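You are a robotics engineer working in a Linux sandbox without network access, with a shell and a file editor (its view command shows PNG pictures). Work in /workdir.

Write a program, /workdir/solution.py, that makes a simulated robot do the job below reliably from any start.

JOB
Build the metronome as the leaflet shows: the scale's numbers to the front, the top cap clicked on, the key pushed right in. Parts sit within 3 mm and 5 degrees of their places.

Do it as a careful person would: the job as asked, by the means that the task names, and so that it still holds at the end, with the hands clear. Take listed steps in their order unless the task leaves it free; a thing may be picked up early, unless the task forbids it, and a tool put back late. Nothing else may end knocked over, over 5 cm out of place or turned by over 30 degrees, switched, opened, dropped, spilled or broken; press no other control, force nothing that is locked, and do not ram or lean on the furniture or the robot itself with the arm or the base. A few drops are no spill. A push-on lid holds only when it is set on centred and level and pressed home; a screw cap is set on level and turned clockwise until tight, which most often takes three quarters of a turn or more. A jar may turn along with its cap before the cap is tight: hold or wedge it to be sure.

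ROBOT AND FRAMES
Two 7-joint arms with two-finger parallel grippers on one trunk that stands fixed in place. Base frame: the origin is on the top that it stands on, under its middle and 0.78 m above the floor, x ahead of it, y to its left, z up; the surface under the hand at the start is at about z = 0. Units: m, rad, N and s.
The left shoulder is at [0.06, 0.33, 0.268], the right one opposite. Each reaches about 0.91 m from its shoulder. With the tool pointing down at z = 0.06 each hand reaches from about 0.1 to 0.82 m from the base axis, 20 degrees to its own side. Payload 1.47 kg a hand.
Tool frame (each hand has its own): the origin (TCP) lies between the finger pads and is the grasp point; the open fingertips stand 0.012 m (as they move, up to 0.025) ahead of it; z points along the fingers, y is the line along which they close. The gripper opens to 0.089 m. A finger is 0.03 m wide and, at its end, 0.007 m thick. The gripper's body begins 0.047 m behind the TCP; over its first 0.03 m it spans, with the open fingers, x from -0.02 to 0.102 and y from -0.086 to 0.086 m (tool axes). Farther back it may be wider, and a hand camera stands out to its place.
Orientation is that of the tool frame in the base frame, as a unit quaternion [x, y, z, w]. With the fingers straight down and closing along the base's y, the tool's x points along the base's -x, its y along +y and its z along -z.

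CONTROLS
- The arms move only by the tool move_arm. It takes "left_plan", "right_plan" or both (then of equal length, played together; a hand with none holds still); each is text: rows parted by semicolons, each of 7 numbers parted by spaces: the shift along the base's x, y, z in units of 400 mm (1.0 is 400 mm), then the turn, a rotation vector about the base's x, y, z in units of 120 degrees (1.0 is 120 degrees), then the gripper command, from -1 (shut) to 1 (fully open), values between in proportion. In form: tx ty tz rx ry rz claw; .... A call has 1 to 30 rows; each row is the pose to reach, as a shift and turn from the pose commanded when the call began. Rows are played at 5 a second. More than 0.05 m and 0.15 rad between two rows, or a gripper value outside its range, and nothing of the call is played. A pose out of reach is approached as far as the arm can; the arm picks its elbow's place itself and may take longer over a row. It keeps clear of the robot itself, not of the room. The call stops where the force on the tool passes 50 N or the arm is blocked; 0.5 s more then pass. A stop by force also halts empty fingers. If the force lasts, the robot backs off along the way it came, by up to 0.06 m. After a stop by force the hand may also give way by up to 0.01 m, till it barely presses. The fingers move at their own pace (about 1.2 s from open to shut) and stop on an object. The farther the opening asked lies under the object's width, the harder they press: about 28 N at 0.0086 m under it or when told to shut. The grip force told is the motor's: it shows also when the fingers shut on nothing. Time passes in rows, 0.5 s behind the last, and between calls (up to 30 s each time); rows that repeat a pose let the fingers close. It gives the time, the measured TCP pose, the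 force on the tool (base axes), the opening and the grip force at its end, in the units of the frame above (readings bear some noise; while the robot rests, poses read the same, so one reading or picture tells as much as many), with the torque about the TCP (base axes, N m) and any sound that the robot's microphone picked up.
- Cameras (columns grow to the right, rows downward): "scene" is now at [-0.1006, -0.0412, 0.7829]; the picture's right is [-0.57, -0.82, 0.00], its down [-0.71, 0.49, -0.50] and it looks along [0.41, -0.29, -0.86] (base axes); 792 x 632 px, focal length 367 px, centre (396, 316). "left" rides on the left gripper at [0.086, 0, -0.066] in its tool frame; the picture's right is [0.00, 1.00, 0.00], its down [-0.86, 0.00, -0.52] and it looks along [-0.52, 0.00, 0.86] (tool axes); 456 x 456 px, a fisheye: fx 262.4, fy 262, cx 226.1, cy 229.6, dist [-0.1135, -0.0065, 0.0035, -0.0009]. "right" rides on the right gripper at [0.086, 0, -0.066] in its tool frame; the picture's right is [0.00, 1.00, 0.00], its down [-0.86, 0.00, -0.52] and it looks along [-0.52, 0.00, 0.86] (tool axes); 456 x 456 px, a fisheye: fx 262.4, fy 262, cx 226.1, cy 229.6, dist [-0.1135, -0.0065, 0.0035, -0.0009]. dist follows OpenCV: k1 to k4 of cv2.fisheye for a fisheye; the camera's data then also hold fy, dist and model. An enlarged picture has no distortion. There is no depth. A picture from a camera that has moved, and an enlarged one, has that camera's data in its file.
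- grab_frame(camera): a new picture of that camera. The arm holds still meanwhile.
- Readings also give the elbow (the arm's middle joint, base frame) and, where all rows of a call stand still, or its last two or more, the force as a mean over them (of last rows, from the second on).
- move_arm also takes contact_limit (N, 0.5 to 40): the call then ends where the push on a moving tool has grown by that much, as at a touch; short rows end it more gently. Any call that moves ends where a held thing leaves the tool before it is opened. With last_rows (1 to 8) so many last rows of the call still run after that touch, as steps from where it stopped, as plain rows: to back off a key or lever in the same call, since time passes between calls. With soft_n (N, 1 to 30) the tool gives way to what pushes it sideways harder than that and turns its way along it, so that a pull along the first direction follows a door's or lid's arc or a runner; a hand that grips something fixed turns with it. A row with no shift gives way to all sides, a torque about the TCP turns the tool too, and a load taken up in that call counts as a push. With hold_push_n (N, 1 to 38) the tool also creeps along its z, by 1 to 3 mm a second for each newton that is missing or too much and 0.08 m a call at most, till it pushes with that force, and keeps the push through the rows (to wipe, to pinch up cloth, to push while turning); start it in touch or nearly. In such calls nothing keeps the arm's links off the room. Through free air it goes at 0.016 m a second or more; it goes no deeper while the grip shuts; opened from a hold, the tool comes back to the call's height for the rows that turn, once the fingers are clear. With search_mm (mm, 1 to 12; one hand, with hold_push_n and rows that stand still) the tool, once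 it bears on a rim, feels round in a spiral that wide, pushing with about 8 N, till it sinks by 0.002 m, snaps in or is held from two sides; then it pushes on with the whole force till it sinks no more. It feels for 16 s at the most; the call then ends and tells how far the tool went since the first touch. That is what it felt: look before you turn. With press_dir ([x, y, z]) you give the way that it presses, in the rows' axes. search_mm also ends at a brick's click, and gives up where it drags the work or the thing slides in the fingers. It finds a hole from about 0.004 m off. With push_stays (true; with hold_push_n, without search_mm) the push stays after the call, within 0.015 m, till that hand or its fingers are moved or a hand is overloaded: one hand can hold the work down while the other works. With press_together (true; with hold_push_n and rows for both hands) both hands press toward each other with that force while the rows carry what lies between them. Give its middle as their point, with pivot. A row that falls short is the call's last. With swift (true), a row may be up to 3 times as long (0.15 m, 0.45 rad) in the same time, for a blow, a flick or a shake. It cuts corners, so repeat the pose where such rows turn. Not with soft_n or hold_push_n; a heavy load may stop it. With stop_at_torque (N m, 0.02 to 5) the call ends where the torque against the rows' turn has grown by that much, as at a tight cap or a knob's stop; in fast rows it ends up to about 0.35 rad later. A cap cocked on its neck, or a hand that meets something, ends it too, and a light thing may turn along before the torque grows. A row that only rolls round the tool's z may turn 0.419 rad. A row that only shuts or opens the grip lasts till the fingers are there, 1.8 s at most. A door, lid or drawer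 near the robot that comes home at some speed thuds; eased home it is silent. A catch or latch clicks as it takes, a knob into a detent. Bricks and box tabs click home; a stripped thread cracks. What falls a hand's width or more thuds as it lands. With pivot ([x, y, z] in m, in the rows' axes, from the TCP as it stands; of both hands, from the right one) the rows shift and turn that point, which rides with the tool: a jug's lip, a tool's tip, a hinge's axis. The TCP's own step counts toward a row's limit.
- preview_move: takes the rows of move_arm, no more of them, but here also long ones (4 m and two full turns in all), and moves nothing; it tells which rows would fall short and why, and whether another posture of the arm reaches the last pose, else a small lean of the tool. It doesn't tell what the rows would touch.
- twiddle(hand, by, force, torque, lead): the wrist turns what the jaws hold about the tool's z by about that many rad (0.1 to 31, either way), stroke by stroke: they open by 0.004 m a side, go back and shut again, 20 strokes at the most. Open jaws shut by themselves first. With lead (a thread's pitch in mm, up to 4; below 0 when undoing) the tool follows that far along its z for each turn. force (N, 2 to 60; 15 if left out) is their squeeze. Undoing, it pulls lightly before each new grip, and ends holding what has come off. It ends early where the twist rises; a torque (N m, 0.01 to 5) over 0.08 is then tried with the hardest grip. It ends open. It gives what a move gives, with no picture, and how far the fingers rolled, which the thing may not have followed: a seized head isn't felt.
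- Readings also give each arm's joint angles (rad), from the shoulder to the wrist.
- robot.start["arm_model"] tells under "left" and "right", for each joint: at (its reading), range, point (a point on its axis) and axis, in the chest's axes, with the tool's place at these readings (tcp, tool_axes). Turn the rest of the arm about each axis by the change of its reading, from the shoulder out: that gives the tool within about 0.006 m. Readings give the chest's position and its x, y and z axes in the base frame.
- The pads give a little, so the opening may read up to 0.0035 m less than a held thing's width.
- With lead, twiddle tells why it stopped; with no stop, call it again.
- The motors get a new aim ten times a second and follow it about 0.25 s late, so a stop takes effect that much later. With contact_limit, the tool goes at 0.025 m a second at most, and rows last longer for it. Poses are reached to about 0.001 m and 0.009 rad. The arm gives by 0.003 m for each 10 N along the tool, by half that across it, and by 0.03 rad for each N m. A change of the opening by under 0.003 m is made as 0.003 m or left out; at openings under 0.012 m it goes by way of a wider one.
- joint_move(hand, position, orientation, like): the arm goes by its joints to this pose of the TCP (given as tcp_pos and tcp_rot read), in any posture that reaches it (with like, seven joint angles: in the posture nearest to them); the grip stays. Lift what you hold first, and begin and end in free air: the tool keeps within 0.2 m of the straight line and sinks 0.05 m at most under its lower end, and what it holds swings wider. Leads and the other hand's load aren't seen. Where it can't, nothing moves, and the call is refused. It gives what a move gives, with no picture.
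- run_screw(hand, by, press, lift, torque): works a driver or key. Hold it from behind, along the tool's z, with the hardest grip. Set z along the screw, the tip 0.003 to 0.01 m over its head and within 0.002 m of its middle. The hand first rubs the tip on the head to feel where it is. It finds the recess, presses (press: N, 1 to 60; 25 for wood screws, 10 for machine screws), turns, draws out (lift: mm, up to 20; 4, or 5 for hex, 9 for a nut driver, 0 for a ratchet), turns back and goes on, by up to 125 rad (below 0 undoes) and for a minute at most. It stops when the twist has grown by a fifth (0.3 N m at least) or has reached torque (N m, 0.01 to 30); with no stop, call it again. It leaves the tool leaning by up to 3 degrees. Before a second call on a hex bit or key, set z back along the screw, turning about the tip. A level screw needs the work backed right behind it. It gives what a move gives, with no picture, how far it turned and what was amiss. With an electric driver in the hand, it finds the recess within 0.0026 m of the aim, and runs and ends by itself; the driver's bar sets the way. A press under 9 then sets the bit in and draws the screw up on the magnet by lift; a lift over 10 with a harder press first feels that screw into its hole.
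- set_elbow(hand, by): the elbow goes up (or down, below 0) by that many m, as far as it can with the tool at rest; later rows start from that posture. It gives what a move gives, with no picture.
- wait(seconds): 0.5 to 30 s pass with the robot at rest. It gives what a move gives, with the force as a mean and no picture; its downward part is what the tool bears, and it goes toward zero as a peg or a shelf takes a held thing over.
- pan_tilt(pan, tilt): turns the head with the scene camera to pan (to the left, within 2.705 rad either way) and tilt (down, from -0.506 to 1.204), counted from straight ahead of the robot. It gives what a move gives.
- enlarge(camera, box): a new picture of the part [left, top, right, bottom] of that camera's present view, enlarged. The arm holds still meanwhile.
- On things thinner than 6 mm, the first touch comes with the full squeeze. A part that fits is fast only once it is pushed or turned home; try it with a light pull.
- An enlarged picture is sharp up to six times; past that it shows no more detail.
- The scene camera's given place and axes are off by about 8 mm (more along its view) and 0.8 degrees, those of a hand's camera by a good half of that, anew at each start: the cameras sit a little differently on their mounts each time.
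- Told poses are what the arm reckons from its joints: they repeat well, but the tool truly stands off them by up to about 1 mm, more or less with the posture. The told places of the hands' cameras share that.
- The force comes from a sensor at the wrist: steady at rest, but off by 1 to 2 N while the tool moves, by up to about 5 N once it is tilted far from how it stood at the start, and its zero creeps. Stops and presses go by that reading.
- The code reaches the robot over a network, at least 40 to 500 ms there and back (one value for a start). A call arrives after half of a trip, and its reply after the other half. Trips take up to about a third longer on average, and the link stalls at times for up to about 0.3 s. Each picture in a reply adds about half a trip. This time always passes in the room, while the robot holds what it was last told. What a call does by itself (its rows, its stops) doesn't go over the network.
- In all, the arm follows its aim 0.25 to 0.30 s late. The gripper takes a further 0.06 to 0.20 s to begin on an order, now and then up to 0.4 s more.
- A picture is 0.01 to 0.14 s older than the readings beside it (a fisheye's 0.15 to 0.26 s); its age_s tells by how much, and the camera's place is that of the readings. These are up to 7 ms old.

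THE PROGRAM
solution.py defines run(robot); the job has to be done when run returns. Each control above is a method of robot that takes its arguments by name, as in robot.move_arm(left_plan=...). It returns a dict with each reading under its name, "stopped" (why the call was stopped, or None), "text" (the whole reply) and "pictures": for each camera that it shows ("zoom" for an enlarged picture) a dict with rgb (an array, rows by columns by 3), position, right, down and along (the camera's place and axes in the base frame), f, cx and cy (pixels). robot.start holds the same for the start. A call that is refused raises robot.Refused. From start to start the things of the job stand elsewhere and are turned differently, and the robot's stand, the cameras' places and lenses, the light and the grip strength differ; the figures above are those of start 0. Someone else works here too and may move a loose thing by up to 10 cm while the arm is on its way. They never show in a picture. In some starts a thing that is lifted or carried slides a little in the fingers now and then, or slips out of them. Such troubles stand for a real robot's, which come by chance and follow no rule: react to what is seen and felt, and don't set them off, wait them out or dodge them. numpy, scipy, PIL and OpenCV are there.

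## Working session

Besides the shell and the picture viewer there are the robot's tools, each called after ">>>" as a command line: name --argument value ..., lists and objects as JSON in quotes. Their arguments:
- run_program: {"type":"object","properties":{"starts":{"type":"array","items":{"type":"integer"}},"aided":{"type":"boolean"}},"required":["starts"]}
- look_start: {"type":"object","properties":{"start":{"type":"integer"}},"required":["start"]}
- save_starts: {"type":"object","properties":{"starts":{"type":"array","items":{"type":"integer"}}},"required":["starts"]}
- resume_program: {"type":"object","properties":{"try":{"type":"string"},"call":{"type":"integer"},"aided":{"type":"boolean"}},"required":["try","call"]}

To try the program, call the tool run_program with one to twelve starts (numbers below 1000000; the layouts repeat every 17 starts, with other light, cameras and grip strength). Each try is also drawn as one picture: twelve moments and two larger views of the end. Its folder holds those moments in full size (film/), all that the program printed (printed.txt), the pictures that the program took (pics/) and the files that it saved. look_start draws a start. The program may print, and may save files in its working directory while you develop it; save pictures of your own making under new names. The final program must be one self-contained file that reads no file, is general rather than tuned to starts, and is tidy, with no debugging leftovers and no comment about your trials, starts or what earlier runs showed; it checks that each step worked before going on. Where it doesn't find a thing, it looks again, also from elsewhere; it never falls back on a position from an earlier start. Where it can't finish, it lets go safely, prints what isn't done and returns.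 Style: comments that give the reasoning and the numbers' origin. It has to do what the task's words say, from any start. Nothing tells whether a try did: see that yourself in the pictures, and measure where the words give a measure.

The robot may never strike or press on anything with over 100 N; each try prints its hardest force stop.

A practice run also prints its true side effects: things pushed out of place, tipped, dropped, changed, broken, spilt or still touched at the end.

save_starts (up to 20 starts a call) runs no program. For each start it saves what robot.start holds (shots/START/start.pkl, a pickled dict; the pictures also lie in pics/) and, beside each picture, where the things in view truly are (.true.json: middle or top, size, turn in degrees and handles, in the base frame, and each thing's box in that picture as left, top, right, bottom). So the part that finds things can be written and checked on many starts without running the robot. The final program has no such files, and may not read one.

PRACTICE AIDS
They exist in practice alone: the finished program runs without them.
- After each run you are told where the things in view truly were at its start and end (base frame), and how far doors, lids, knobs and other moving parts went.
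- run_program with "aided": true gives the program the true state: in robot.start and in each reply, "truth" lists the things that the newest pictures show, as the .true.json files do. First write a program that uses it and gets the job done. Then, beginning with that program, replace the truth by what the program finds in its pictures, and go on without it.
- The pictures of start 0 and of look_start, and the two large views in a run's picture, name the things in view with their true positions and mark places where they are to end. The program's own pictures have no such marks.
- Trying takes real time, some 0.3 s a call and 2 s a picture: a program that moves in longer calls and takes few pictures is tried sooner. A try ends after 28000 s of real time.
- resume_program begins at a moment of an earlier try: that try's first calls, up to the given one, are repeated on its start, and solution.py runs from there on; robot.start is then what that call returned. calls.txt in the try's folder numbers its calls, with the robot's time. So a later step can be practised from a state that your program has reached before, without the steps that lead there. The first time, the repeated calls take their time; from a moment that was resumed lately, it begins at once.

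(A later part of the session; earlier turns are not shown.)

View /workdir/runs/002_start1/pics/000_scene.png

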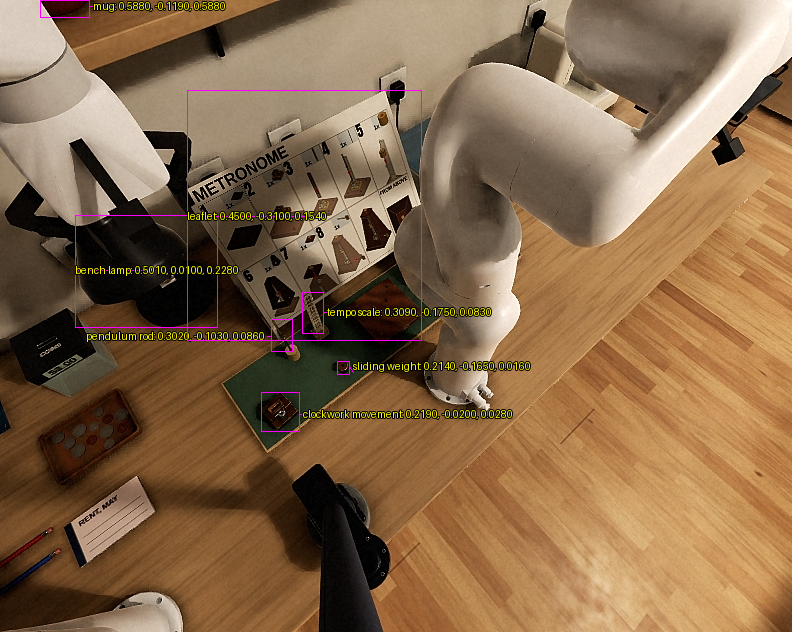

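```bash
cd /workdir; cat > /tmp/tab.py <<'E'
import json,glob,pickle,collections
T=collections.defaultdict(dict)
for s in range(17):
    for f in glob.glob(f'shots/{s}/pics/*.true.json'):
        for t in json.load(open(f))['things']:
            T[t['name']][s]=t
for n in T:
    print('==',n,len(T[n]))
    last=None
    for s,t in sorted(T[n].items()):
        d={k:v for k,v in t.items() if k not in('name','box')}
        if d!=last: print('  ',s,d)
        last=d
for s in range(17):
    d=pickle.load(open(f'shots/{s}/start.pkl','rb'))
    print(s,d['left_tcp_pos'],d['right_tcp_pos'],d['right_joint angles'],d['head pan, tilt'],d['pictures']['right']['f'],d['pictures']['right']['cx'],d['pictures']['right']['dist'],d['pictures']['scene']['f'])
E
python3 /tmp/tab.py; python3 -c "import cv2,scipy,numpy;print(cv2.__version__,scipy.__version__,numpy.__version__)"; python3 -c "import matplotlib"; python3 -c "import mujoco"
```

```text
== clockwork movement 17
   0 {'centre': [0.211, -0.015, 0.028], 'size': [0.048, 0.052, 0.04], 'yaw': 26.0, 'tilt': 0, 'foot_top_z': [0.008, 0.048]}
   1 {'centre': [0.219, -0.02, 0.028], 'size': [0.048, 0.052, 0.04], 'yaw': -85.0, 'tilt': 0, 'foot_top_z': [0.008, 0.048]}
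   2 {'centre': [0.22, -0.066, 0.028], 'size': [0.048, 0.052, 0.04], 'yaw': 63.0, 'tilt': 0, 'foot_top_z': [0.008, 0.048]}
   3 {'centre': [0.269, -0.115, 0.028], 'size': [0.048, 0.052, 0.04], 'yaw': -158.0, 'tilt': 0, 'foot_top_z': [0.008, 0.048]}
   4 {'centre': [0.219, -0.022, 0.028], 'size': [0.048, 0.052, 0.04], 'yaw': 157.0, 'tilt': 0, 'foot_top_z': [0.008, 0.048]}
   5 {'centre': [0.261, -0.143, 0.028], 'size': [0.048, 0.052, 0.04], 'yaw': -140.0, 'tilt': 0, 'foot_top_z': [0.008, 0.048]}
   6 {'centre': [0.233, -0.176, 0.028], 'size': [0.048, 0.052, 0.04], 'yaw': -55.0, 'tilt': 0, 'foot_top_z': [0.008, 0.048]}
   7 {'centre': [0.22, -0.185, 0.028], 'size': [0.048, 0.052, 0.04], 'yaw': -82.0, 'tilt': 0, 'foot_top_z': [0.008, 0.048]}
   8 {'centre': [0.21, -0.2, 0.028], 'size': [0.048, 0.052, 0.04], 'yaw': 169.0, 'tilt': 0, 'foot_top_z': [0.008, 0.048]}
   9 {'centre': [0.256, -0.204, 0.028], 'size': [0.048, 0.052, 0.04], 'yaw': -174.0, 'tilt': 0, 'foot_top_z': [0.008, 0.048]}
   10 {'centre': [0.22, -0.185, 0.028], 'size': [0.048, 0.052, 0.04], 'yaw': -82.0, 'tilt': 0, 'foot_top_z': [0.008, 0.048]}
   11 {'centre': [0.22, -0.135, 0.028], 'size': [0.048, 0.052, 0.04], 'yaw': -82.0, 'tilt': 0, 'foot_top_z': [0.008, 0.048]}
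   12 {'centre': [0.2, -0.106, 0.028], 'size': [0.048, 0.052, 0.04], 'yaw': 147.0, 'tilt': 0, 'foot_top_z': [0.008, 0.048]}
   13 {'centre': [0.23, -0.041, 0.028], 'size': [0.048, 0.052, 0.04], 'yaw': 107.0, 'tilt': 0, 'foot_top_z': [0.008, 0.048]}
   14 {'centre': [0.258, -0.187, 0.028], 'size': [0.048, 0.052, 0.04], 'yaw': -6.0, 'tilt': 0, 'foot_top_z': [0.008, 0.048]}
   15 {'centre': [0.258, -0.047, 0.028], 'size': [0.048, 0.052, 0.04], 'yaw': -159.0, 'tilt': 0, 'foot_top_z': [0.008, 0.048]}
   16 {'centre': [0.259, -0.253, 0.028], 'size': [0.048, 0.052, 0.04], 'yaw': -87.0, 'tilt': 0, 'foot_top_z': [0.008, 0.048]}
== tempo scale 17
   0 {'centre': [0.309, -0.175, 0.083], 'size': [0.018, 0.004, 0.15], 'yaw': -90.0, 'tilt': 2, 'foot_top_z': [0.008, 0.158]}
   2 {'centre': [0.309, -0.225, 0.083], 'size': [0.018, 0.004, 0.15], 'yaw': -90.0, 'tilt': 2, 'foot_top_z': [0.008, 0.158]}
   3 {'centre': [0.309, -0.275, 0.083], 'size': [0.018, 0.004, 0.15], 'yaw': -90.0, 'tilt': 2, 'foot_top_z': [0.008, 0.158]}
   4 {'centre': [0.309, -0.175, 0.083], 'size': [0.018, 0.004, 0.15], 'yaw': -90.0, 'tilt': 2, 'foot_top_z': [0.008, 0.158]}
   5 {'centre': [0.309, -0.275, 0.083], 'size': [0.018, 0.004, 0.15], 'yaw': -90.0, 'tilt': 2, 'foot_top_z': [0.008, 0.158]}
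   6 {'centre': [0.309, -0.175, 0.083], 'size': [0.018, 0.004, 0.15], 'yaw': -90.0, 'tilt': 2, 'foot_top_z': [0.008, 0.158]}
   11 {'centre': [0.309, -0.125, 0.083], 'size': [0.018, 0.004, 0.15], 'yaw': -90.0, 'tilt': 2, 'foot_top_z': [0.008, 0.158]}
   12 {'centre': [0.309, -0.175, 0.083], 'size': [0.018, 0.004, 0.15], 'yaw': -90.0, 'tilt': 2, 'foot_top_z': [0.008, 0.158]}
   16 {'centre': [0.309, -0.225, 0.083], 'size': [0.018, 0.004, 0.15], 'yaw': -90.0, 'tilt': 2, 'foot_top_z': [0.008, 0.158]}
== pendulum rod 17
   0 {'centre': [0.302, -0.103, 0.086], 'size': [0.01, 0.01, 0.155], 'yaw': -90.0, 'tilt': 2, 'foot_top_z': [0.008, 0.163]}
   2 {'centre': [0.302, -0.153, 0.086], 'size': [0.01, 0.01, 0.155], 'yaw': -90.0, 'tilt': 2, 'foot_top_z': [0.008, 0.163]}
   3 {'centre': [0.302, -0.203, 0.086], 'size': [0.01, 0.01, 0.155], 'yaw': -90.0, 'tilt': 2, 'foot_top_z': [0.008, 0.163]}
   4 {'centre': [0.302, -0.103, 0.086], 'size': [0.01, 0.01, 0.155], 'yaw': -90.0, 'tilt': 2, 'foot_top_z': [0.008, 0.163]}
   5 {'centre': [0.302, -0.203, 0.086], 'size': [0.01, 0.01, 0.155], 'yaw': -90.0, 'tilt': 2, 'foot_top_z': [0.008, 0.163]}
   6 {'centre': [0.302, -0.103, 0.086], 'size': [0.01, 0.01, 0.155], 'yaw': -90.0, 'tilt': 2, 'foot_top_z': [0.008, 0.163]}
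   11 {'centre': [0.302, -0.053, 0.086], 'size': [0.01, 0.01, 0.155], 'yaw': -90.0, 'tilt': 2, 'foot_top_z': [0.008, 0.163]}
   12 {'centre': [0.302, -0.103, 0.086], 'size': [0.01, 0.01, 0.155], 'yaw': -90.0, 'tilt': 2, 'foot_top_z': [0.008, 0.163]}
   16 {'centre': [0.302, -0.153, 0.086], 'size': [0.01, 0.01, 0.155], 'yaw': -90.0, 'tilt': 2, 'foot_top_z': [0.008, 0.163]}
== sliding weight 17
   0 {'centre': [0.221, -0.147, 0.016], 'size': [0.021, 0.021, 0.016], 'yaw': 131.0, 'tilt': 0, 'foot_top_z': [0.008, 0.024]}
   1 {'centre': [0.214, -0.165, 0.016], 'size': [0.021, 0.021, 0.016], 'yaw': 12.0, 'tilt': 0, 'foot_top_z': [0.008, 0.024]}
   2 {'centre': [0.225, -0.255, 0.016], 'size': [0.021, 0.021, 0.016], 'yaw': 172.0, 'tilt': 0, 'foot_top_z': [0.008, 0.024]}
   3 {'centre': [0.211, -0.181, 0.016], 'size': [0.021, 0.021, 0.016], 'yaw': -33.0, 'tilt': 0, 'foot_top_z': [0.008, 0.024]}
   4 {'centre': [0.252, -0.09, 0.016], 'size': [0.021, 0.021, 0.016], 'yaw': -81.0, 'tilt': 0, 'foot_top_z': [0.008, 0.024]}
   5 {'centre': [0.205, -0.295, 0.016], 'size': [0.021, 0.021, 0.016], 'yaw': 172.0, 'tilt': 0, 'foot_top_z': [0.008, 0.024]}
   6 {'centre': [0.285, -0.066, 0.016], 'size': [0.021, 0.021, 0.016], 'yaw': 147.0, 'tilt': 0, 'foot_top_z': [0.008, 0.024]}
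   7 {'centre': [0.312, -0.214, 0.016], 'size': [0.021, 0.021, 0.016], 'yaw': -173.0, 'tilt': 0, 'foot_top_z': [0.008, 0.024]}
   8 {'centre': [0.217, -0.03, 0.016], 'size': [0.021, 0.021, 0.016], 'yaw': -82.0, 'tilt': 0, 'foot_top_z': [0.008, 0.024]}
   9 {'centre': [0.197, -0.015, 0.016], 'size': [0.021, 0.021, 0.016], 'yaw': 99.0, 'tilt': 0, 'foot_top_z': [0.008, 0.024]}
   10 {'centre': [0.197, -0.021, 0.016], 'size': [0.021, 0.021, 0.016], 'yaw': -98.0, 'tilt': 0, 'foot_top_z': [0.008, 0.024]}
   11 {'centre': [0.231, -0.041, 0.016], 'size': [0.021, 0.021, 0.016], 'yaw': 40.0, 'tilt': 0, 'foot_top_z': [0.008, 0.024]}
   12 {'centre': [0.196, -0.03, 0.016], 'size': [0.021, 0.021, 0.016], 'yaw': 44.0, 'tilt': 0, 'foot_top_z': [0.008, 0.024]}
   13 {'centre': [0.258, -0.207, 0.016], 'size': [0.021, 0.021, 0.016], 'yaw': -30.0, 'tilt': 0, 'foot_top_z': [0.008, 0.024]}
   14 {'centre': [0.26, -0.127, 0.016], 'size': [0.021, 0.021, 0.016], 'yaw': -98.0, 'tilt': 0, 'foot_top_z': [0.008, 0.024]}
   15 {'centre': [0.264, -0.199, 0.016], 'size': [0.021, 0.021, 0.016], 'yaw': -72.0, 'tilt': 0, 'foot_top_z': [0.008, 0.024]}
   16 {'centre': [0.278, -0.072, 0.016], 'size': [0.021, 0.021, 0.016], 'yaw': 61.0, 'tilt': 0, 'foot_top_z': [0.008, 0.024]}
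== pyramid case 17
   0 {'centre': [0.233, -0.477, 0.1], 'size': [0.108, 0.108, 0.184], 'yaw': -25.0, 'tilt': 0, 'foot_top_z': [0.008, 0.192]}
   1 {'centre': [0.196, -0.472, 0.1], 'size': [0.108, 0.108, 0.184], 'yaw': 40.0, 'tilt': 0, 'foot_top_z': [0.008, 0.192]}
   2 {'centre': [0.208, -0.508, 0.1], 'size': [0.108, 0.108, 0.184], 'yaw': -150.0, 'tilt': 0, 'foot_top_z': [0.008, 0.192]}
   3 {'centre': [0.252, -0.557, 0.1], 'size': [0.108, 0.108, 0.184], 'yaw': -114.0, 'tilt': 0, 'foot_top_z': [0.008, 0.192]}
   4 {'centre': [0.271, -0.485, 0.1], 'size': [0.108, 0.108, 0.184], 'yaw': -96.0, 'tilt': 0, 'foot_top_z': [0.008, 0.192]}
   5 {'centre': [0.207, -0.569, 0.1], 'size': [0.108, 0.108, 0.184], 'yaw': 20.0, 'tilt': 0, 'foot_top_z': [0.008, 0.192]}
   6 {'centre': [0.272, -0.485, 0.1], 'size': [0.108, 0.108, 0.184], 'yaw': -96.0, 'tilt': 0, 'foot_top_z': [0.008, 0.192]}
   7 {'centre': [0.216, -0.479, 0.1], 'size': [0.108, 0.108, 0.184], 'yaw': 80.0, 'tilt': 0, 'foot_top_z': [0.008, 0.192]}
   8 {'centre': [0.228, -0.455, 0.1], 'size': [0.108, 0.108, 0.184], 'yaw': -114.0, 'tilt': 0, 'foot_top_z': [0.008, 0.192]}
   9 {'centre': [0.272, -0.485, 0.1], 'size': [0.108, 0.108, 0.184], 'yaw': -96.0, 'tilt': 0, 'foot_top_z': [0.008, 0.192]}
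   10 {'centre': [0.27, -0.439, 0.1], 'size': [0.108, 0.108, 0.184], 'yaw': 91.0, 'tilt': 0, 'foot_top_z': [0.008, 0.192]}
   11 {'centre': [0.264, -0.396, 0.1], 'size': [0.108, 0.108, 0.184], 'yaw': -177.0, 'tilt': 0, 'foot_top_z': [0.008, 0.192]}
   12 {'centre': [0.2, -0.471, 0.1], 'size': [0.108, 0.108, 0.184], 'yaw': -93.0, 'tilt': 0, 'foot_top_z': [0.008, 0.192]}
   13 {'centre': [0.272, -0.485, 0.1], 'size': [0.108, 0.108, 0.184], 'yaw': -96.0, 'tilt': 0, 'foot_top_z': [0.008, 0.192]}
   14 {'centre': [0.222, -0.452, 0.1], 'size': [0.108, 0.108, 0.184], 'yaw': 78.0, 'tilt': 0, 'foot_top_z': [0.008, 0.192]}
   15 {'centre': [0.265, -0.463, 0.1], 'size': [0.108, 0.108, 0.184], 'yaw': 80.0, 'tilt': 0, 'foot_top_z': [0.008, 0.192]}
   16 {'centre': [0.232, -0.541, 0.1], 'size': [0.108, 0.108, 0.184], 'yaw': 174.0, 'tilt': 0, 'foot_top_z': [0.008, 0.192]}
== winding key 17
   0 {'centre': [0.211, -0.601, 0.022], 'size': [0.072, 0.005, 0.024], 'yaw': -90.0, 'tilt': 0, 'foot_top_z': [0.01, 0.034]}
   2 {'centre': [0.211, -0.651, 0.022], 'size': [0.072, 0.005, 0.024], 'yaw': -90.0, 'tilt': 0, 'foot_top_z': [0.01, 0.034]}
   3 {'centre': [0.211, -0.701, 0.022], 'size': [0.072, 0.005, 0.024], 'yaw': -90.0, 'tilt': 0, 'foot_top_z': [0.01, 0.034]}
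   4 {'centre': [0.211, -0.601, 0.022], 'size': [0.072, 0.005, 0.024], 'yaw': -90.0, 'tilt': 0, 'foot_top_z': [0.01, 0.034]}
   5 {'centre': [0.211, -0.701, 0.022], 'size': [0.072, 0.005, 0.024], 'yaw': -90.0, 'tilt': 0, 'foot_top_z': [0.01, 0.034]}
   6 {'centre': [0.212, -0.601, 0.022], 'size': [0.072, 0.005, 0.024], 'yaw': -90.0, 'tilt': 0, 'foot_top_z': [0.01, 0.034]}
   7 {'centre': [0.211, -0.601, 0.022], 'size': [0.072, 0.005, 0.024], 'yaw': -90.0, 'tilt': 0, 'foot_top_z': [0.01, 0.034]}
   9 {'centre': [0.212, -0.601, 0.022], 'size': [0.072, 0.005, 0.024], 'yaw': -90.0, 'tilt': 0, 'foot_top_z': [0.01, 0.034]}
   10 {'centre': [0.211, -0.601, 0.022], 'size': [0.072, 0.005, 0.024], 'yaw': -90.0, 'tilt': 0, 'foot_top_z': [0.01, 0.034]}
   11 {'centre': [0.211, -0.551, 0.022], 'size': [0.072, 0.005, 0.024], 'yaw': -90.0, 'tilt': 0, 'foot_top_z': [0.01, 0.034]}
   12 {'centre': [0.211, -0.601, 0.022], 'size': [0.072, 0.005, 0.024], 'yaw': -90.0, 'tilt': 0, 'foot_top_z': [0.01, 0.034]}
   13 {'centre': [0.212, -0.601, 0.022], 'size': [0.072, 0.005, 0.024], 'yaw': -90.0, 'tilt': 0, 'foot_top_z': [0.01, 0.034]}
   14 {'centre': [0.211, -0.601, 0.022], 'size': [0.072, 0.005, 0.024], 'yaw': -90.0, 'tilt': 0, 'foot_top_z': [0.01, 0.034]}
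   15 {'centre': [0.212, -0.601, 0.022], 'size': [0.072, 0.005, 0.024], 'yaw': -90.0, 'tilt': 0, 'foot_top_z': [0.01, 0.034]}
   16 {'centre': [0.211, -0.651, 0.022], 'size': [0.072, 0.005, 0.024], 'yaw': -90.0, 'tilt': 0, 'foot_top_z': [0.01, 0.034]}
== top cap 17
   0 {'centre': [0.31, -0.601, 0.022], 'size': [0.052, 0.053, 0.027], 'yaw': 94.0, 'tilt': 0, 'foot_top_z': [0.008, 0.035]}
   1 {'centre': [0.296, -0.595, 0.022], 'size': [0.052, 0.053, 0.027], 'yaw': -90.0, 'tilt': 0, 'foot_top_z': [0.008, 0.035]}
   2 {'centre': [0.326, -0.65, 0.022], 'size': [0.052, 0.053, 0.027], 'yaw': -69.0, 'tilt': 0, 'foot_top_z': [0.008, 0.035]}
   3 {'centre': [0.297, -0.695, 0.022], 'size': [0.052, 0.053, 0.027], 'yaw': -90.0, 'tilt': 0, 'foot_top_z': [0.008, 0.035]}
   4 {'centre': [0.296, -0.595, 0.022], 'size': [0.052, 0.053, 0.027], 'yaw': -90.0, 'tilt': 0, 'foot_top_z': [0.008, 0.035]}
   5 {'centre': [0.315, -0.69, 0.022], 'size': [0.052, 0.053, 0.027], 'yaw': 83.0, 'tilt': 0, 'foot_top_z': [0.008, 0.035]}
   6 {'centre': [0.294, -0.609, 0.022], 'size': [0.052, 0.053, 0.027], 'yaw': 99.0, 'tilt': 0, 'foot_top_z': [0.008, 0.035]}
   7 {'centre': [0.296, -0.595, 0.022], 'size': [0.052, 0.053, 0.027], 'yaw': -90.0, 'tilt': 0, 'foot_top_z': [0.008, 0.035]}
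   8 {'centre': [0.28, -0.606, 0.022], 'size': [0.052, 0.053, 0.027], 'yaw': -49.0, 'tilt': 0, 'foot_top_z': [0.008, 0.035]}
   9 {'centre': [0.297, -0.595, 0.022], 'size': [0.052, 0.053, 0.027], 'yaw': -90.0, 'tilt': 0, 'foot_top_z': [0.008, 0.035]}
   10 {'centre': [0.278, -0.591, 0.022], 'size': [0.052, 0.053, 0.027], 'yaw': 126.0, 'tilt': 0, 'foot_top_z': [0.008, 0.035]}
   11 {'centre': [0.31, -0.546, 0.022], 'size': [0.052, 0.053, 0.027], 'yaw': 47.0, 'tilt': 0, 'foot_top_z': [0.008, 0.035]}
   12 {'centre': [0.321, -0.59, 0.022], 'size': [0.052, 0.053, 0.027], 'yaw': 154.0, 'tilt': 0, 'foot_top_z': [0.008, 0.035]}
   13 {'centre': [0.297, -0.595, 0.022], 'size': [0.052, 0.053, 0.027], 'yaw': -90.0, 'tilt': 0, 'foot_top_z': [0.008, 0.035]}
   14 {'centre': [0.286, -0.592, 0.022], 'size': [0.052, 0.053, 0.027], 'yaw': -72.0, 'tilt': 0, 'foot_top_z': [0.008, 0.035]}
   15 {'centre': [0.297, -0.595, 0.022], 'size': [0.052, 0.053, 0.027], 'yaw': -90.0, 'tilt': 0, 'foot_top_z': [0.008, 0.035]}
   16 {'centre': [0.296, -0.645, 0.022], 'size': [0.052, 0.053, 0.027], 'yaw': -90.0, 'tilt': 0, 'foot_top_z': [0.008, 0.035]}
== battery tester 4
   0 {'centre': [0.592, 0.07, 0.563], 'size': [0.09, 0.09, 0.028], 'yaw': 7.0, 'tilt': 0, 'foot_top_z': [0.549, 0.578]}
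   3 {'centre': [0.591, -0.026, 0.563], 'size': [0.09, 0.09, 0.028], 'yaw': -8.0, 'tilt': 0, 'foot_top_z': [0.549, 0.578]}
   7 {'centre': [0.587, 0.049, 0.563], 'size': [0.09, 0.09, 0.028], 'yaw': 2.0, 'tilt': 0, 'foot_top_z': [0.549, 0.578]}
   10 {'centre': [0.587, 0.052, 0.563], 'size': [0.09, 0.09, 0.028], 'yaw': 5.0, 'tilt': 0, 'foot_top_z': [0.549, 0.578]}
== mug 17
   0 {'centre': [0.588, -0.119, 0.588], 'size': [0.117, 0.078, 0.095], 'yaw': -95.0, 'tilt': 0, 'foot_top_z': [0.54, 0.635], 'handles': [[0.584, -0.17, 0.594]]}
   2 {'centre': [0.588, -0.169, 0.588], 'size': [0.117, 0.078, 0.095], 'yaw': -95.0, 'tilt': 0, 'foot_top_z': [0.54, 0.635], 'handles': [[0.584, -0.22, 0.594]]}
   3 {'centre': [0.588, -0.219, 0.588], 'size': [0.117, 0.078, 0.095], 'yaw': -95.0, 'tilt': 0, 'foot_top_z': [0.54, 0.635], 'handles': [[0.584, -0.27, 0.594]]}
   4 {'centre': [0.588, -0.119, 0.588], 'size': [0.117, 0.078, 0.095], 'yaw': -95.0, 'tilt': 0, 'foot_top_z': [0.54, 0.635], 'handles': [[0.584, -0.17, 0.594]]}
   5 {'centre': [0.588, -0.219, 0.588], 'size': [0.117, 0.078, 0.095], 'yaw': -95.0, 'tilt': 0, 'foot_top_z': [0.54, 0.635], 'handles': [[0.584, -0.27, 0.594]]}
   6 {'centre': [0.588, -0.119, 0.588], 'size': [0.117, 0.078, 0.095], 'yaw': -95.0, 'tilt': 0, 'foot_top_z': [0.54, 0.635], 'handles': [[0.584, -0.17, 0.594]]}
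   11 {'centre': [0.588, -0.069, 0.588], 'size': [0.117, 0.078, 0.095], 'yaw': -95.0, 'tilt': 0, 'foot_top_z': [0.54, 0.635], 'handles': [[0.584, -0.12, 0.594]]}
   12 {'centre': [0.588, -0.119, 0.588], 'size': [0.117, 0.078, 0.095], 'yaw': -95.0, 'tilt': 0, 'foot_top_z': [0.54, 0.635], 'handles': [[0.584, -0.17, 0.594]]}
   16 {'centre': [0.588, -0.169, 0.588], 'size': [0.117, 0.078, 0.095], 'yaw': -95.0, 'tilt': 0, 'foot_top_z': [0.54, 0.635], 'handles': [[0.584, -0.22, 0.594]]}
== desk calculator seven button 11
   0 {'centre': [0.541, -0.261, 0.561], 'handles': [[0.541, -0.261, 0.564]], 'moves': 'slides', 'axis': [0.0, 0.0, -1.0], 'now': -0.0, 'shut_open': [0.0, 0.003]}
< truncated lines 126-142 >
...0, 0.0, -1.0], 'now': -0.0, 'shut_open': [0.0, 0.003]}
   14 {'centre': [0.568, -0.256, 0.561], 'handles': [[0.568, -0.256, 0.564]], 'moves': 'slides', 'axis': [0.0, 0.0, -1.0], 'now': -0.0, 'shut_open': [0.0, 0.003]}
   15 {'centre': [0.572, -0.26, 0.561], 'handles': [[0.572, -0.26, 0.564]], 'moves': 'slides', 'axis': [0.0, 0.0, -1.0], 'now': -0.0, 'shut_open': [0.0, 0.003]}
   16 {'centre': [0.581, -0.318, 0.561], 'handles': [[0.581, -0.318, 0.564]], 'moves': 'slides', 'axis': [0.0, 0.0, -1.0], 'now': -0.0, 'shut_open': [0.0, 0.003]}
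== desk calculator four button 11
   0 {'centre': [0.544, -0.287, 0.561], 'handles': [[0.544, -0.287, 0.564]], 'moves': 'slides', 'axis': [0.0, 0.0, -1.0], 'now': -0.0, 'shut_open': [0.0, 0.003]}
   3 {'centre': [0.546, -0.38, 0.561], 'handles': [[0.546, -0.38, 0.564]], 'moves': 'slides', 'axis': [0.0, 0.0, -1.0], 'now': -0.0, 'shut_open': [0.0, 0.003]}
   5 {'centre': [0.54, -0.389, 0.561], 'handles': [[0.54, -0.389, 0.564]], 'moves': 'slides', 'axis': [0.0, 0.0, -1.0], 'now': -0.0, 'shut_open': [0.0, 0.003]}
   6 {'centre': [0.551, -0.29, 0.561], 'handles': [[0.551, -0.29, 0.564]], 'moves': 'slides', 'axis': [0.0, 0.0, -1.0], 'now': -0.0, 'shut_open': [0.0, 0.003]}
   8 {'centre': [0.556, -0.29, 0.561], 'handles': [[0.556, -0.29, 0.564]], 'moves': 'slides', 'axis': [0.0, 0.0, -1.0], 'now': -0.0, 'shut_open': [0.0, 0.003]}
   9 {'centre': [0.562, -0.294, 0.561], 'handles': [[0.562, -0.294, 0.564]], 'moves': 'slides', 'axis': [0.0, 0.0, -1.0], 'now': -0.0, 'shut_open': [0.0, 0.003]}
   10 {'centre': [0.55, -0.281, 0.561], 'handles': [[0.55, -0.281, 0.564]], 'moves': 'slides', 'axis': [0.0, 0.0, -1.0], 'now': -0.0, 'shut_open': [0.0, 0.003]}
   14 {'centre': [0.544, -0.284, 0.561], 'handles': [[0.544, -0.284, 0.564]], 'moves': 'slides', 'axis': [0.0, 0.0, -1.0], 'now': -0.0, 'shut_open': [0.0, 0.003]}
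   15 {'centre': [0.551, -0.29, 0.561], 'handles': [[0.551, -0.29, 0.564]], 'moves': 'slides', 'axis': [0.0, 0.0, -1.0], 'now': -0.0, 'shut_open': [0.0, 0.003]}
   16 {'centre': [0.555, -0.345, 0.561], 'handles': [[0.555, -0.345, 0.564]], 'moves': 'slides', 'axis': [0.0, 0.0, -1.0], 'now': -0.0, 'shut_open': [0.0, 0.003]}
== silver bangle 14
   0 {'centre': [0.28, -0.82, 0.006], 'size': [0.068, 0.065, 0.012], 'yaw': 0.0, 'tilt': 0, 'foot_top_z': [0.0, 0.012]}
   2 {'centre': [0.28, -0.87, 0.006], 'size': [0.068, 0.065, 0.012], 'yaw': 0.0, 'tilt': 0, 'foot_top_z': [0.0, 0.012]}
   4 {'centre': [0.28, -0.82, 0.006], 'size': [0.068, 0.065, 0.012], 'yaw': 0.0, 'tilt': 0, 'foot_top_z': [0.0, 0.012]}
   5 {'centre': [0.28, -0.92, 0.006], 'size': [0.068, 0.065, 0.012], 'yaw': 0.0, 'tilt': 0, 'foot_top_z': [0.0, 0.012]}
   6 {'centre': [0.28, -0.82, 0.006], 'size': [0.068, 0.065, 0.012], 'yaw': 0.0, 'tilt': 0, 'foot_top_z': [0.0, 0.012]}
   11 {'centre': [0.28, -0.77, 0.006], 'size': [0.068, 0.065, 0.012], 'yaw': 0.0, 'tilt': 0, 'foot_top_z': [0.0, 0.012]}
   12 {'centre': [0.28, -0.82, 0.006], 'size': [0.068, 0.065, 0.012], 'yaw': 0.0, 'tilt': 0, 'foot_top_z': [0.0, 0.012]}
   16 {'centre': [0.28, -0.87, 0.006], 'size': [0.068, 0.065, 0.012], 'yaw': 0.0, 'tilt': 0, 'foot_top_z': [0.0, 0.012]}
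== desk calculator 13
   0 {'centre': [0.582, -0.275, 0.549], 'size': [0.115, 0.16, 0.018], 'yaw': 7.0, 'tilt': 0, 'foot_top_z': [0.54, 0.558]}
   1 {'centre': [0.594, -0.287, 0.549], 'size': [0.115, 0.16, 0.018], 'yaw': 3.0, 'tilt': 0, 'foot_top_z': [0.54, 0.558]}
   2 {'centre': [0.588, -0.333, 0.549], 'size': [0.115, 0.16, 0.018], 'yaw': 8.0, 'tilt': 0, 'foot_top_z': [0.54, 0.558]}
   4 {'centre': [0.588, -0.275, 0.549], 'size': [0.115, 0.16, 0.018], 'yaw': 11.0, 'tilt': 0, 'foot_top_z': [0.54, 0.558]}
   8 {'centre': [0.594, -0.278, 0.549], 'size': [0.115, 0.16, 0.018], 'yaw': 6.0, 'tilt': 0, 'foot_top_z': [0.54, 0.558]}
   9 {'centre': [0.6, -0.282, 0.549], 'size': [0.115, 0.16, 0.018], 'yaw': 5.0, 'tilt': 0, 'foot_top_z': [0.54, 0.558]}
   10 {'centre': [0.588, -0.272, 0.549], 'size': [0.115, 0.16, 0.018], 'yaw': 1.0, 'tilt': 0, 'foot_top_z': [0.54, 0.558]}
   11 {'centre': [0.598, -0.227, 0.549], 'size': [0.115, 0.16, 0.018], 'yaw': 7.0, 'tilt': 0, 'foot_top_z': [0.54, 0.558]}
   13 {'centre': [0.595, -0.275, 0.549], 'size': [0.115, 0.16, 0.018], 'yaw': 10.0, 'tilt': 0, 'foot_top_z': [0.54, 0.558]}
   14 {'centre': [0.582, -0.273, 0.549], 'size': [0.115, 0.16, 0.018], 'yaw': 4.0, 'tilt': 0, 'foot_top_z': [0.54, 0.558]}
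   15 {'centre': [0.588, -0.275, 0.549], 'size': [0.115, 0.16, 0.018], 'yaw': 11.0, 'tilt': 0, 'foot_top_z': [0.54, 0.558]}
== bench lamp 12
   0 {'centre': [0.501, 0.01, 0.228], 'size': [0.17, 0.374, 0.456], 'yaw': -90.0, 'tilt': 0, 'foot_top_z': [0.0, 0.456]}
   2 {'centre': [0.501, -0.04, 0.228], 'size': [0.17, 0.374, 0.456], 'yaw': -90.0, 'tilt': 0, 'foot_top_z': [0.0, 0.456]}
   3 {'centre': [0.501, -0.09, 0.228], 'size': [0.17, 0.374, 0.456], 'yaw': -90.0, 'tilt': 0, 'foot_top_z': [0.0, 0.456]}
   4 {'centre': [0.501, 0.01, 0.228], 'size': [0.17, 0.374, 0.456], 'yaw': -90.0, 'tilt': 0, 'foot_top_z': [0.0, 0.456]}
   5 {'centre': [0.501, -0.09, 0.228], 'size': [0.17, 0.374, 0.456], 'yaw': -90.0, 'tilt': 0, 'foot_top_z': [0.0, 0.456]}
   8 {'centre': [0.501, 0.01, 0.228], 'size': [0.17, 0.374, 0.456], 'yaw': -90.0, 'tilt': 0, 'foot_top_z': [0.0, 0.456]}
   11 {'centre': [0.501, 0.06, 0.228], 'size': [0.17, 0.374, 0.456], 'yaw': -90.0, 'tilt': 0, 'foot_top_z': [0.0, 0.456]}
   12 {'centre': [0.501, 0.01, 0.228], 'size': [0.17, 0.374, 0.456], 'yaw': -90.0, 'tilt': 0, 'foot_top_z': [0.0, 0.456]}
   16 {'centre': [0.501, -0.04, 0.228], 'size': [0.17, 0.374, 0.456], 'yaw': -90.0, 'tilt': 0, 'foot_top_z': [0.0, 0.456]}
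== ultrasonic cleaner start button 9
   0 {'centre': [0.407, -0.72, 0.048], 'handles': [[0.407, -0.72, 0.051]], 'moves': 'slides', 'axis': [0.0, 0.0, -1.0], 'now': -0.0, 'shut_open': [0.0, 0.003]}
   2 {'centre': [0.407, -0.77, 0.048], 'handles': [[0.407, -0.77, 0.051]], 'moves': 'slides', 'axis': [0.0, 0.0, -1.0], 'now': -0.0, 'shut_open': [0.0, 0.003]}
   4 {'centre': [0.407, -0.72, 0.048], 'handles': [[0.407, -0.72, 0.051]], 'moves': 'slides', 'axis': [0.0, 0.0, -1.0], 'now': -0.0, 'shut_open': [0.0, 0.003]}
   5 {'centre': [0.407, -0.82, 0.048], 'handles': [[0.407, -0.82, 0.051]], 'moves': 'slides', 'axis': [0.0, 0.0, -1.0], 'now': -0.0, 'shut_open': [0.0, 0.003]}
   8 {'centre': [0.407, -0.72, 0.048], 'handles': [[0.407, -0.72, 0.051]], 'moves': 'slides', 'axis': [0.0, 0.0, -1.0], 'now': -0.0, 'shut_open': [0.0, 0.003]}
   11 {'centre': [0.407, -0.67, 0.048], 'handles': [[0.407, -0.67, 0.051]], 'moves': 'slides', 'axis': [0.0, 0.0, -1.0], 'now': -0.0, 'shut_open': [0.0, 0.003]}
   13 {'centre': [0.407, -0.72, 0.048], 'handles': [[0.407, -0.72, 0.051]], 'moves': 'slides', 'axis': [0.0, 0.0, -1.0], 'now': -0.0, 'shut_open': [0.0, 0.003]}
   16 {'centre': [0.407, -0.77, 0.048], 'handles': [[0.407, -0.77, 0.051]], 'moves': 'slides', 'axis': [0.0, 0.0, -1.0], 'now': -0.0, 'shut_open': [0.0, 0.003]}
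== running medal 7
   1 {'centre': [0.36, -0.83, 0.003], 'size': [0.048, 0.048, 0.006], 'yaw': 0.0, 'tilt': 0, 'foot_top_z': [0.0, 0.006]}
   2 {'centre': [0.36, -0.88, 0.003], 'size': [0.048, 0.048, 0.006], 'yaw': 0.0, 'tilt': 0, 'foot_top_z': [0.0, 0.006]}
   4 {'centre': [0.36, -0.83, 0.003], 'size': [0.048, 0.048, 0.006], 'yaw': 0.0, 'tilt': 0, 'foot_top_z': [0.0, 0.006]}
   5 {'centre': [0.36, -0.93, 0.003], 'size': [0.048, 0.048, 0.006], 'yaw': 0.0, 'tilt': 0, 'foot_top_z': [0.0, 0.006]}
   11 {'centre': [0.36, -0.78, 0.003], 'size': [0.048, 0.048, 0.006], 'yaw': 0.0, 'tilt': 0, 'foot_top_z': [0.0, 0.006]}
   13 {'centre': [0.36, -0.83, 0.003], 'size': [0.048, 0.048, 0.006], 'yaw': 0.0, 'tilt': 0, 'foot_top_z': [0.0, 0.006]}
   16 {'centre': [0.36, -0.88, 0.003], 'size': [0.048, 0.048, 0.006], 'yaw': 0.0, 'tilt': 0, 'foot_top_z': [0.0, 0.006]}
== denim patch 3
   1 {'centre': [0.263, -0.996, 0.001], 'corners': [[0.325, -0.931, 0.001], [0.197, -0.937, 0.001], [0.198, -1.065, 0.001], [0.326, -1.058, 0.005]], 'top_z': 0.005, 'own_corners': [[0.198, -1.065, 0.001], [0.326, -1.058, 0.005], [0.325, -0.931, 0.001], [0.197, -0.937, 0.001]], 'lies_open': 1.0}
   11 {'centre': [0.263, -0.946, 0.001], 'corners': [[0.325, -0.881, 0.001], [0.197, -0.887, 0.001], [0.198, -1.015, 0.001], [0.326, -1.008, 0.005]], 'top_z': 0.005, 'own_corners': [[0.198, -1.015, 0.001], [0.326, -1.008, 0.005], [0.325, -0.881, 0.001], [0.197, -0.887, 0.001]], 'lies_open': 1.0}
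== leaflet 5
   1 {'centre': [0.45, -0.31, 0.154], 'size': [0.42, 0.193, 0.307], 'yaw': -90.0, 'tilt': 0, 'foot_top_z': [0.0, 0.307]}
   11 {'centre': [0.45, -0.26, 0.154], 'size': [0.42, 0.193, 0.307], 'yaw': -90.0, 'tilt': 0, 'foot_top_z': [0.0, 0.307]}
   12 {'centre': [0.45, -0.31, 0.154], 'size': [0.42, 0.193, 0.307], 'yaw': -90.0, 'tilt': 0, 'foot_top_z': [0.0, 0.307]}
== cell phone 4
   3 {'centre': [0.588, -0.05, 0.545], 'size': [0.072, 0.15, 0.009], 'yaw': -90.0, 'tilt': 0, 'foot_top_z': [0.54, 0.549]}
   7 {'centre': [0.589, 0.025, 0.545], 'size': [0.072, 0.15, 0.009], 'yaw': -80.0, 'tilt': 0, 'foot_top_z': [0.54, 0.549]}
   13 {'centre': [0.583, 0.045, 0.545], 'size': [0.072, 0.15, 0.009], 'yaw': -78.0, 'tilt': 0, 'foot_top_z': [0.54, 0.549]}
   16 {'centre': [0.593, -0.034, 0.545], 'size': [0.072, 0.15, 0.009], 'yaw': -85.0, 'tilt': 0, 'foot_top_z': [0.54, 0.549]}
== desk calculator nine button 7
   3 {'centre': [0.597, -0.351, 0.561], 'handles': [[0.597, -0.351, 0.564]], 'moves': 'slides', 'axis': [0.0, 0.0, -1.0], 'now': -0.0, 'shut_open': [0.0, 0.003]}
   5 {'centre': [0.59, -0.359, 0.561], 'handles': [[0.59, -0.359, 0.564]], 'moves': 'slides', 'axis': [0.0, 0.0, -1.0], 'now': -0.0, 'shut_open': [0.0, 0.003]}
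   6 {'centre': [0.597, -0.255, 0.561], 'handles': [[0.597, -0.255, 0.564]], 'moves': 'slides', 'axis': [0.0, 0.0, -1.0], 'now': -0.0, 'shut_open': [0.0, 0.003]}
   10 {'centre': [0.601, -0.254, 0.561], 'handles': [[0.601, -0.254, 0.564]], 'moves': 'slides', 'axis': [0.0, 0.0, -1.0], 'now': -0.0, 'shut_open': [0.0, 0.003]}
   14 {'centre': [0.594, -0.254, 0.561], 'handles': [[0.594, -0.254, 0.564]], 'moves': 'slides', 'axis': [0.0, 0.0, -1.0], 'now': -0.0, 'shut_open': [0.0, 0.003]}
   15 {'centre': [0.597, -0.255, 0.561], 'handles': [[0.597, -0.255, 0.564]], 'moves': 'slides', 'axis': [0.0, 0.0, -1.0], 'now': -0.0, 'shut_open': [0.0, 0.003]}
== rechargeable battery 3
   6 {'centre': [0.54, 0.168, 0.547], 'size': [0.014, 0.05, 0.014], 'yaw': -50.0, 'tilt': 15, 'foot_top_z': [0.538, 0.556]}
   7 {'centre': [0.562, 0.127, 0.547], 'size': [0.014, 0.05, 0.014], 'yaw': -75.0, 'tilt': 15, 'foot_top_z': [0.538, 0.556]}
   9 {'centre': [0.565, 0.257, 0.547], 'size': [0.014, 0.05, 0.014], 'yaw': -87.0, 'tilt': 15, 'foot_top_z': [0.538, 0.556]}
== desk calculator five button 4
   6 {'centre': [0.577, -0.285, 0.561], 'handles': [[0.577, -0.285, 0.564]], 'moves': 'slides', 'axis': [0.0, 0.0, -1.0], 'now': -0.0, 'shut_open': [0.0, 0.003]}
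   10 {'centre': [0.576, -0.28, 0.561], 'handles': [[0.576, -0.28, 0.564]], 'moves': 'slides', 'axis': [0.0, 0.0, -1.0], 'now': -0.0, 'shut_open': [0.0, 0.003]}
   14 {'centre': [0.57, -0.282, 0.561], 'handles': [[0.57, -0.282, 0.564]], 'moves': 'slides', 'axis': [0.0, 0.0, -1.0], 'now': -0.0, 'shut_open': [0.0, 0.003]}
   15 {'centre': [0.577, -0.285, 0.561], 'handles': [[0.577, -0.285, 0.564]], 'moves': 'slides', 'axis': [0.0, 0.0, -1.0], 'now': -0.0, 'shut_open': [0.0, 0.003]}
== desk calculator one button 3
   10 {'centre': [0.55, -0.307, 0.561], 'handles': [[0.55, -0.307, 0.564]], 'moves': 'slides', 'axis': [0.0, 0.0, -1.0], 'now': -0.0, 'shut_open': [0.0, 0.003]}
   14 {'centre': [0.546, -0.31, 0.561], 'handles': [[0.546, -0.31, 0.564]], 'moves': 'slides', 'axis': [0.0, 0.0, -1.0], 'now': -0.0, 'shut_open': [0.0, 0.003]}
   15 {'centre': [0.556, -0.316, 0.561], 'handles': [[0.556, -0.316, 0.564]], 'moves': 'slides', 'axis': [0.0, 0.0, -1.0], 'now': -0.0, 'shut_open': [0.0, 0.003]}
0 [0.3917, -0.0055, 0.4388] [0.0684, -0.7304, 0.2665] [-1.515, -0.255, -0.03, 2.194, -0.01, 1.201, 1.599] [-0.606, 1.042] 262.4 226.1 [-0.1135 -0.0065  0.0035 -0.0009] 367.3
1 [0.3191, -0.0295, 0.4387] [0.0679, -0.7305, 0.299] [-1.522, -0.265, -0.026, 2.112, -0.007, 1.295, 1.597] [-0.689, 1.044] 262.4 226.1 [-0.1135 -0.0065  0.0035 -0.0009] 411.8
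2 [0.3204, -0.0045, 0.4382] [0.0684, -0.7302, 0.2944] [-1.541, -0.265, -0.007, 2.124, -0.002, 1.281, 1.593] [-0.846, 1.061] 262.4 226.1 [-0.1135 -0.0065  0.0035 -0.0009] 382.6
3 [0.32, -0.02, 0.4387] [0.0686, -0.7301, 0.3581] [-1.531, -0.26, -0.016, 1.937, -0.003, 1.464, 1.595] [-0.63, 0.976] 262.4 226.1 [-0.1135 -0.0065  0.0035 -0.0009] 324.7
4 [0.3189, -0.0286, 0.4382] [0.0685, -0.7308, 0.2742] [-1.52, -0.258, -0.026, 2.176, -0.007, 1.223, 1.597] [-0.555, 1.026] 262.4 226.1 [-0.1135 -0.0065  0.0035 -0.0009] 402.3
5 [0.3162, -0.0507, 0.4388] [0.069, -0.7302, 0.2522] [-1.538, -0.244, -0.01, 2.227, 0.0, 1.162, 1.592] [-0.663, 1.002] 262.4 226.1 [-0.1135 -0.0065  0.0035 -0.0009] 351.4
6 [0.3205, -0.0067, 0.4384] [0.0684, -0.7303, 0.3187] [-1.52, -0.267, -0.026, 2.058, -0.007, 1.351, 1.599] [-0.538, 0.995] 262.4 226.1 [-0.1135 -0.0065  0.0035 -0.0009] 345.1
7 [0.3165, -0.0494, 0.4384] [0.0682, -0.7304, 0.3013] [-1.524, -0.265, -0.023, 2.107, -0.005, 1.302, 1.597] [-0.618, 1.0] 262.4 226.1 [-0.1135 -0.0065  0.0035 -0.0009] 341.5
8 [0.3199, -0.0188, 0.4376] [0.0685, -0.7304, 0.331] [-1.559, -0.267, 0.007, 2.021, 0.002, 1.386, 1.59] [-0.675, 1.025] 262.4 226.1 [-0.1135 -0.0065  0.0035 -0.0009] 369.8
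9 [0.32, -0.0152, 0.4384] [0.0683, -0.7304, 0.3553] [-1.555, -0.26, 0.003, 1.946, 0.0, 1.456, 1.59] [-0.585, 1.018] 262.4 226.1 [-0.1135 -0.0065  0.0035 -0.0009] 371.8
10 [0.3916, -0.0065, 0.4381] [0.0686, -0.7305, 0.3043] [-1.529, -0.267, -0.017, 2.098, -0.005, 1.309, 1.595] [-0.637, 1.035] 262.4 226.1 [-0.1135 -0.0065  0.0035 -0.0009] 348.8
11 [0.3204, -0.0141, 0.4383] [0.0683, -0.7303, 0.3234] [-1.59, -0.267, 0.035, 2.044, 0.009, 1.365, 1.583] [-0.668, 1.038] 262.4 226.1 [-0.1135 -0.0065  0.0035 -0.0009] 410.5
12 [0.3182, -0.0396, 0.4382] [0.0681, -0.7303, 0.3524] [-1.508, -0.262, -0.037, 1.957, -0.009, 1.447, 1.6] [-0.62, 1.054] 262.4 226.1 [-0.1135 -0.0065  0.0035 -0.0009] 406.5
13 [0.3183, -0.0368, 0.4385] [0.0682, -0.7306, 0.3127] [-1.524, -0.267, -0.024, 2.075, -0.007, 1.333, 1.597] [-0.565, 1.021] 262.4 226.1 [-0.1135 -0.0065  0.0035 -0.0009] 395.2
14 [0.3203, -0.0109, 0.439] [0.0684, -0.7304, 0.2695] [-1.499, -0.257, -0.045, 2.187, -0.012, 1.21, 1.602] [-0.613, 0.984] 262.4 226.1 [-0.1135 -0.0065  0.0035 -0.0009] 393.2
15 [0.3188, -0.0329, 0.4383] [0.0685, -0.7303, 0.302] [-1.524, -0.265, -0.023, 2.105, -0.007, 1.304, 1.597] [-0.778, 0.923] 262.4 226.1 [-0.1135 -0.0065  0.0035 -0.0009] 305.0
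16 [0.3192, -0.0262, 0.4384] [0.0675, -0.7304, 0.2603] [-1.518, -0.251, -0.03, 2.21, -0.009, 1.183, 1.6] [-0.665, 0.979] 262.4 226.1 [-0.1135 -0.0065  0.0035 -0.0009] 333.5
4.12.0 1.16.1 2.3.5Traceback (most recent call last):
  File "<string>", line 1, in <module>
    import matplotlib
ModuleNotFoundError: No module named 'matplotlib'
```

```bash
mkdir -p /workdir/dev; cd /workdir; cat > dev/base.py <<'E'
import numpy as np, cv2, pickle
from scipy.spatial.transform import Rotation as Rot
DOWN=np.array([[-1.,0,0],[0,1,0],[0,0,-1]])
def Rz(a): return Rot.from_rotvec([0,0,a]).as_matrix()
def Ry(a): return Rot.from_rotvec([0,a,0]).as_matrix()
def Rx(a): return Rot.from_rotvec([a,0,0]).as_matrix()
rad=np.radians
class Arm:
    def __init__(s,robot,hand):
        s.r=robot; s.h=hand; s.take(robot.start); s.sync(); s.g=2*robot.start[hand+'_opening']/0.089-1
        s.g=min(s.g,1)
        if robot.start[hand+'_grip_force']>5: s.g=-1
    def take(s,d):
        s.last=d; s.p=np.array(d[s.h+'_tcp_pos']); s.R=Rot.from_quat(d[s.h+'_tcp_rot']).as_matrix()
        s.f=np.array(d[s.h+'_force']); s.open=d[s.h+'_opening']
    def sync(s): s.cp=s.p.copy(); s.cR=s.R.copy()
    def go(s,p=None,R=None,width=None,step=0.04,turn=0.14,hold=0,**kw):
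        p=s.cp if p is None else np.array(p,float); R=s.cR if R is None else R
        if width is not None: s.g=np.clip(2*width/0.089-1,-1,1)
        while True:
            d=p-s.cp; w=Rot.from_matrix(R@s.cR.T).as_rotvec()
            n=max(1,int(np.ceil(max(np.linalg.norm(d)/step,np.linalg.norm(w)/turn))))
            m=min(n,30-hold)
            fr=[(i+1)/n for i in range(m)]
            if m==n: fr+=[1]*hold
            rows='; '.join(' '.join('%.6f'%v for v in [*(d*f/0.4),*(w*f/rad(120)),s.g]) for f in fr)
            out=s.r.move_arm(**{s.h+'_plan':rows},**kw); s.take(out)
            if out['stopped']:
                print('STOP',out['stopped']); s.sync(); return out
            s.cp=s.cp+d*fr[-1]; s.cR=Rot.from_rotvec(w*fr[-1]).as_matrix()@s.cR
            if np.linalg.norm(s.cp-s.p)>0.004: print('OFF',s.cp,s.p)
            if m==n: return out
def brief(d,h='right'):
    return {k[len(h)+1:]:v for k,v in d.items() if k.startswith(h+'_')}
E
cat > dev/e1.py <<'E'
def run(robot):
    a=Arm(robot,'right')
    o=robot.enlarge(camera='scene',box=[225,120,455,330]); print(o['text']); print({k:(v if k!='rgb' else v.shape) for k,v in o['pictures']['zoom'].items()})
    o=robot.enlarge(camera='scene',box=[245,280,455,440])
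    o=a.go([0.2,-0.6,0.33]); print(o['text']); print(o.keys(), o['pictures'].keys())
    o=a.go([0.3,-0.31,0.33],Ry(-0.35)@DOWN); print(brief(o))
    o=robot.grab_frame(camera='right'); print(o['text'])
    o=robot.enlarge(camera='right',box=[28,28,428,428]);print({k:(v if k!='rgb' else v.shape) for k,v in o['pictures']['zoom'].items()})
    for b in ([40,100,240,300],[140,100,340,300],[220,100,420,300]):
        o=robot.enlarge(camera='right',box=b)
    print(o.get('truth'))
    for y in (-0.1,-0.3,-0.55):
        o=a.go([0.23,y,0.3],Ry(0.3)@DOWN); print(brief(o))
        o=robot.grab_frame(camera='right')
        o=robot.enlarge(camera='right',box=[100,100,356,356])
    print([t for t in o.get('truth')])
E
cat dev/base.py dev/e1.py > solution.py
```

```text
(no output)
```

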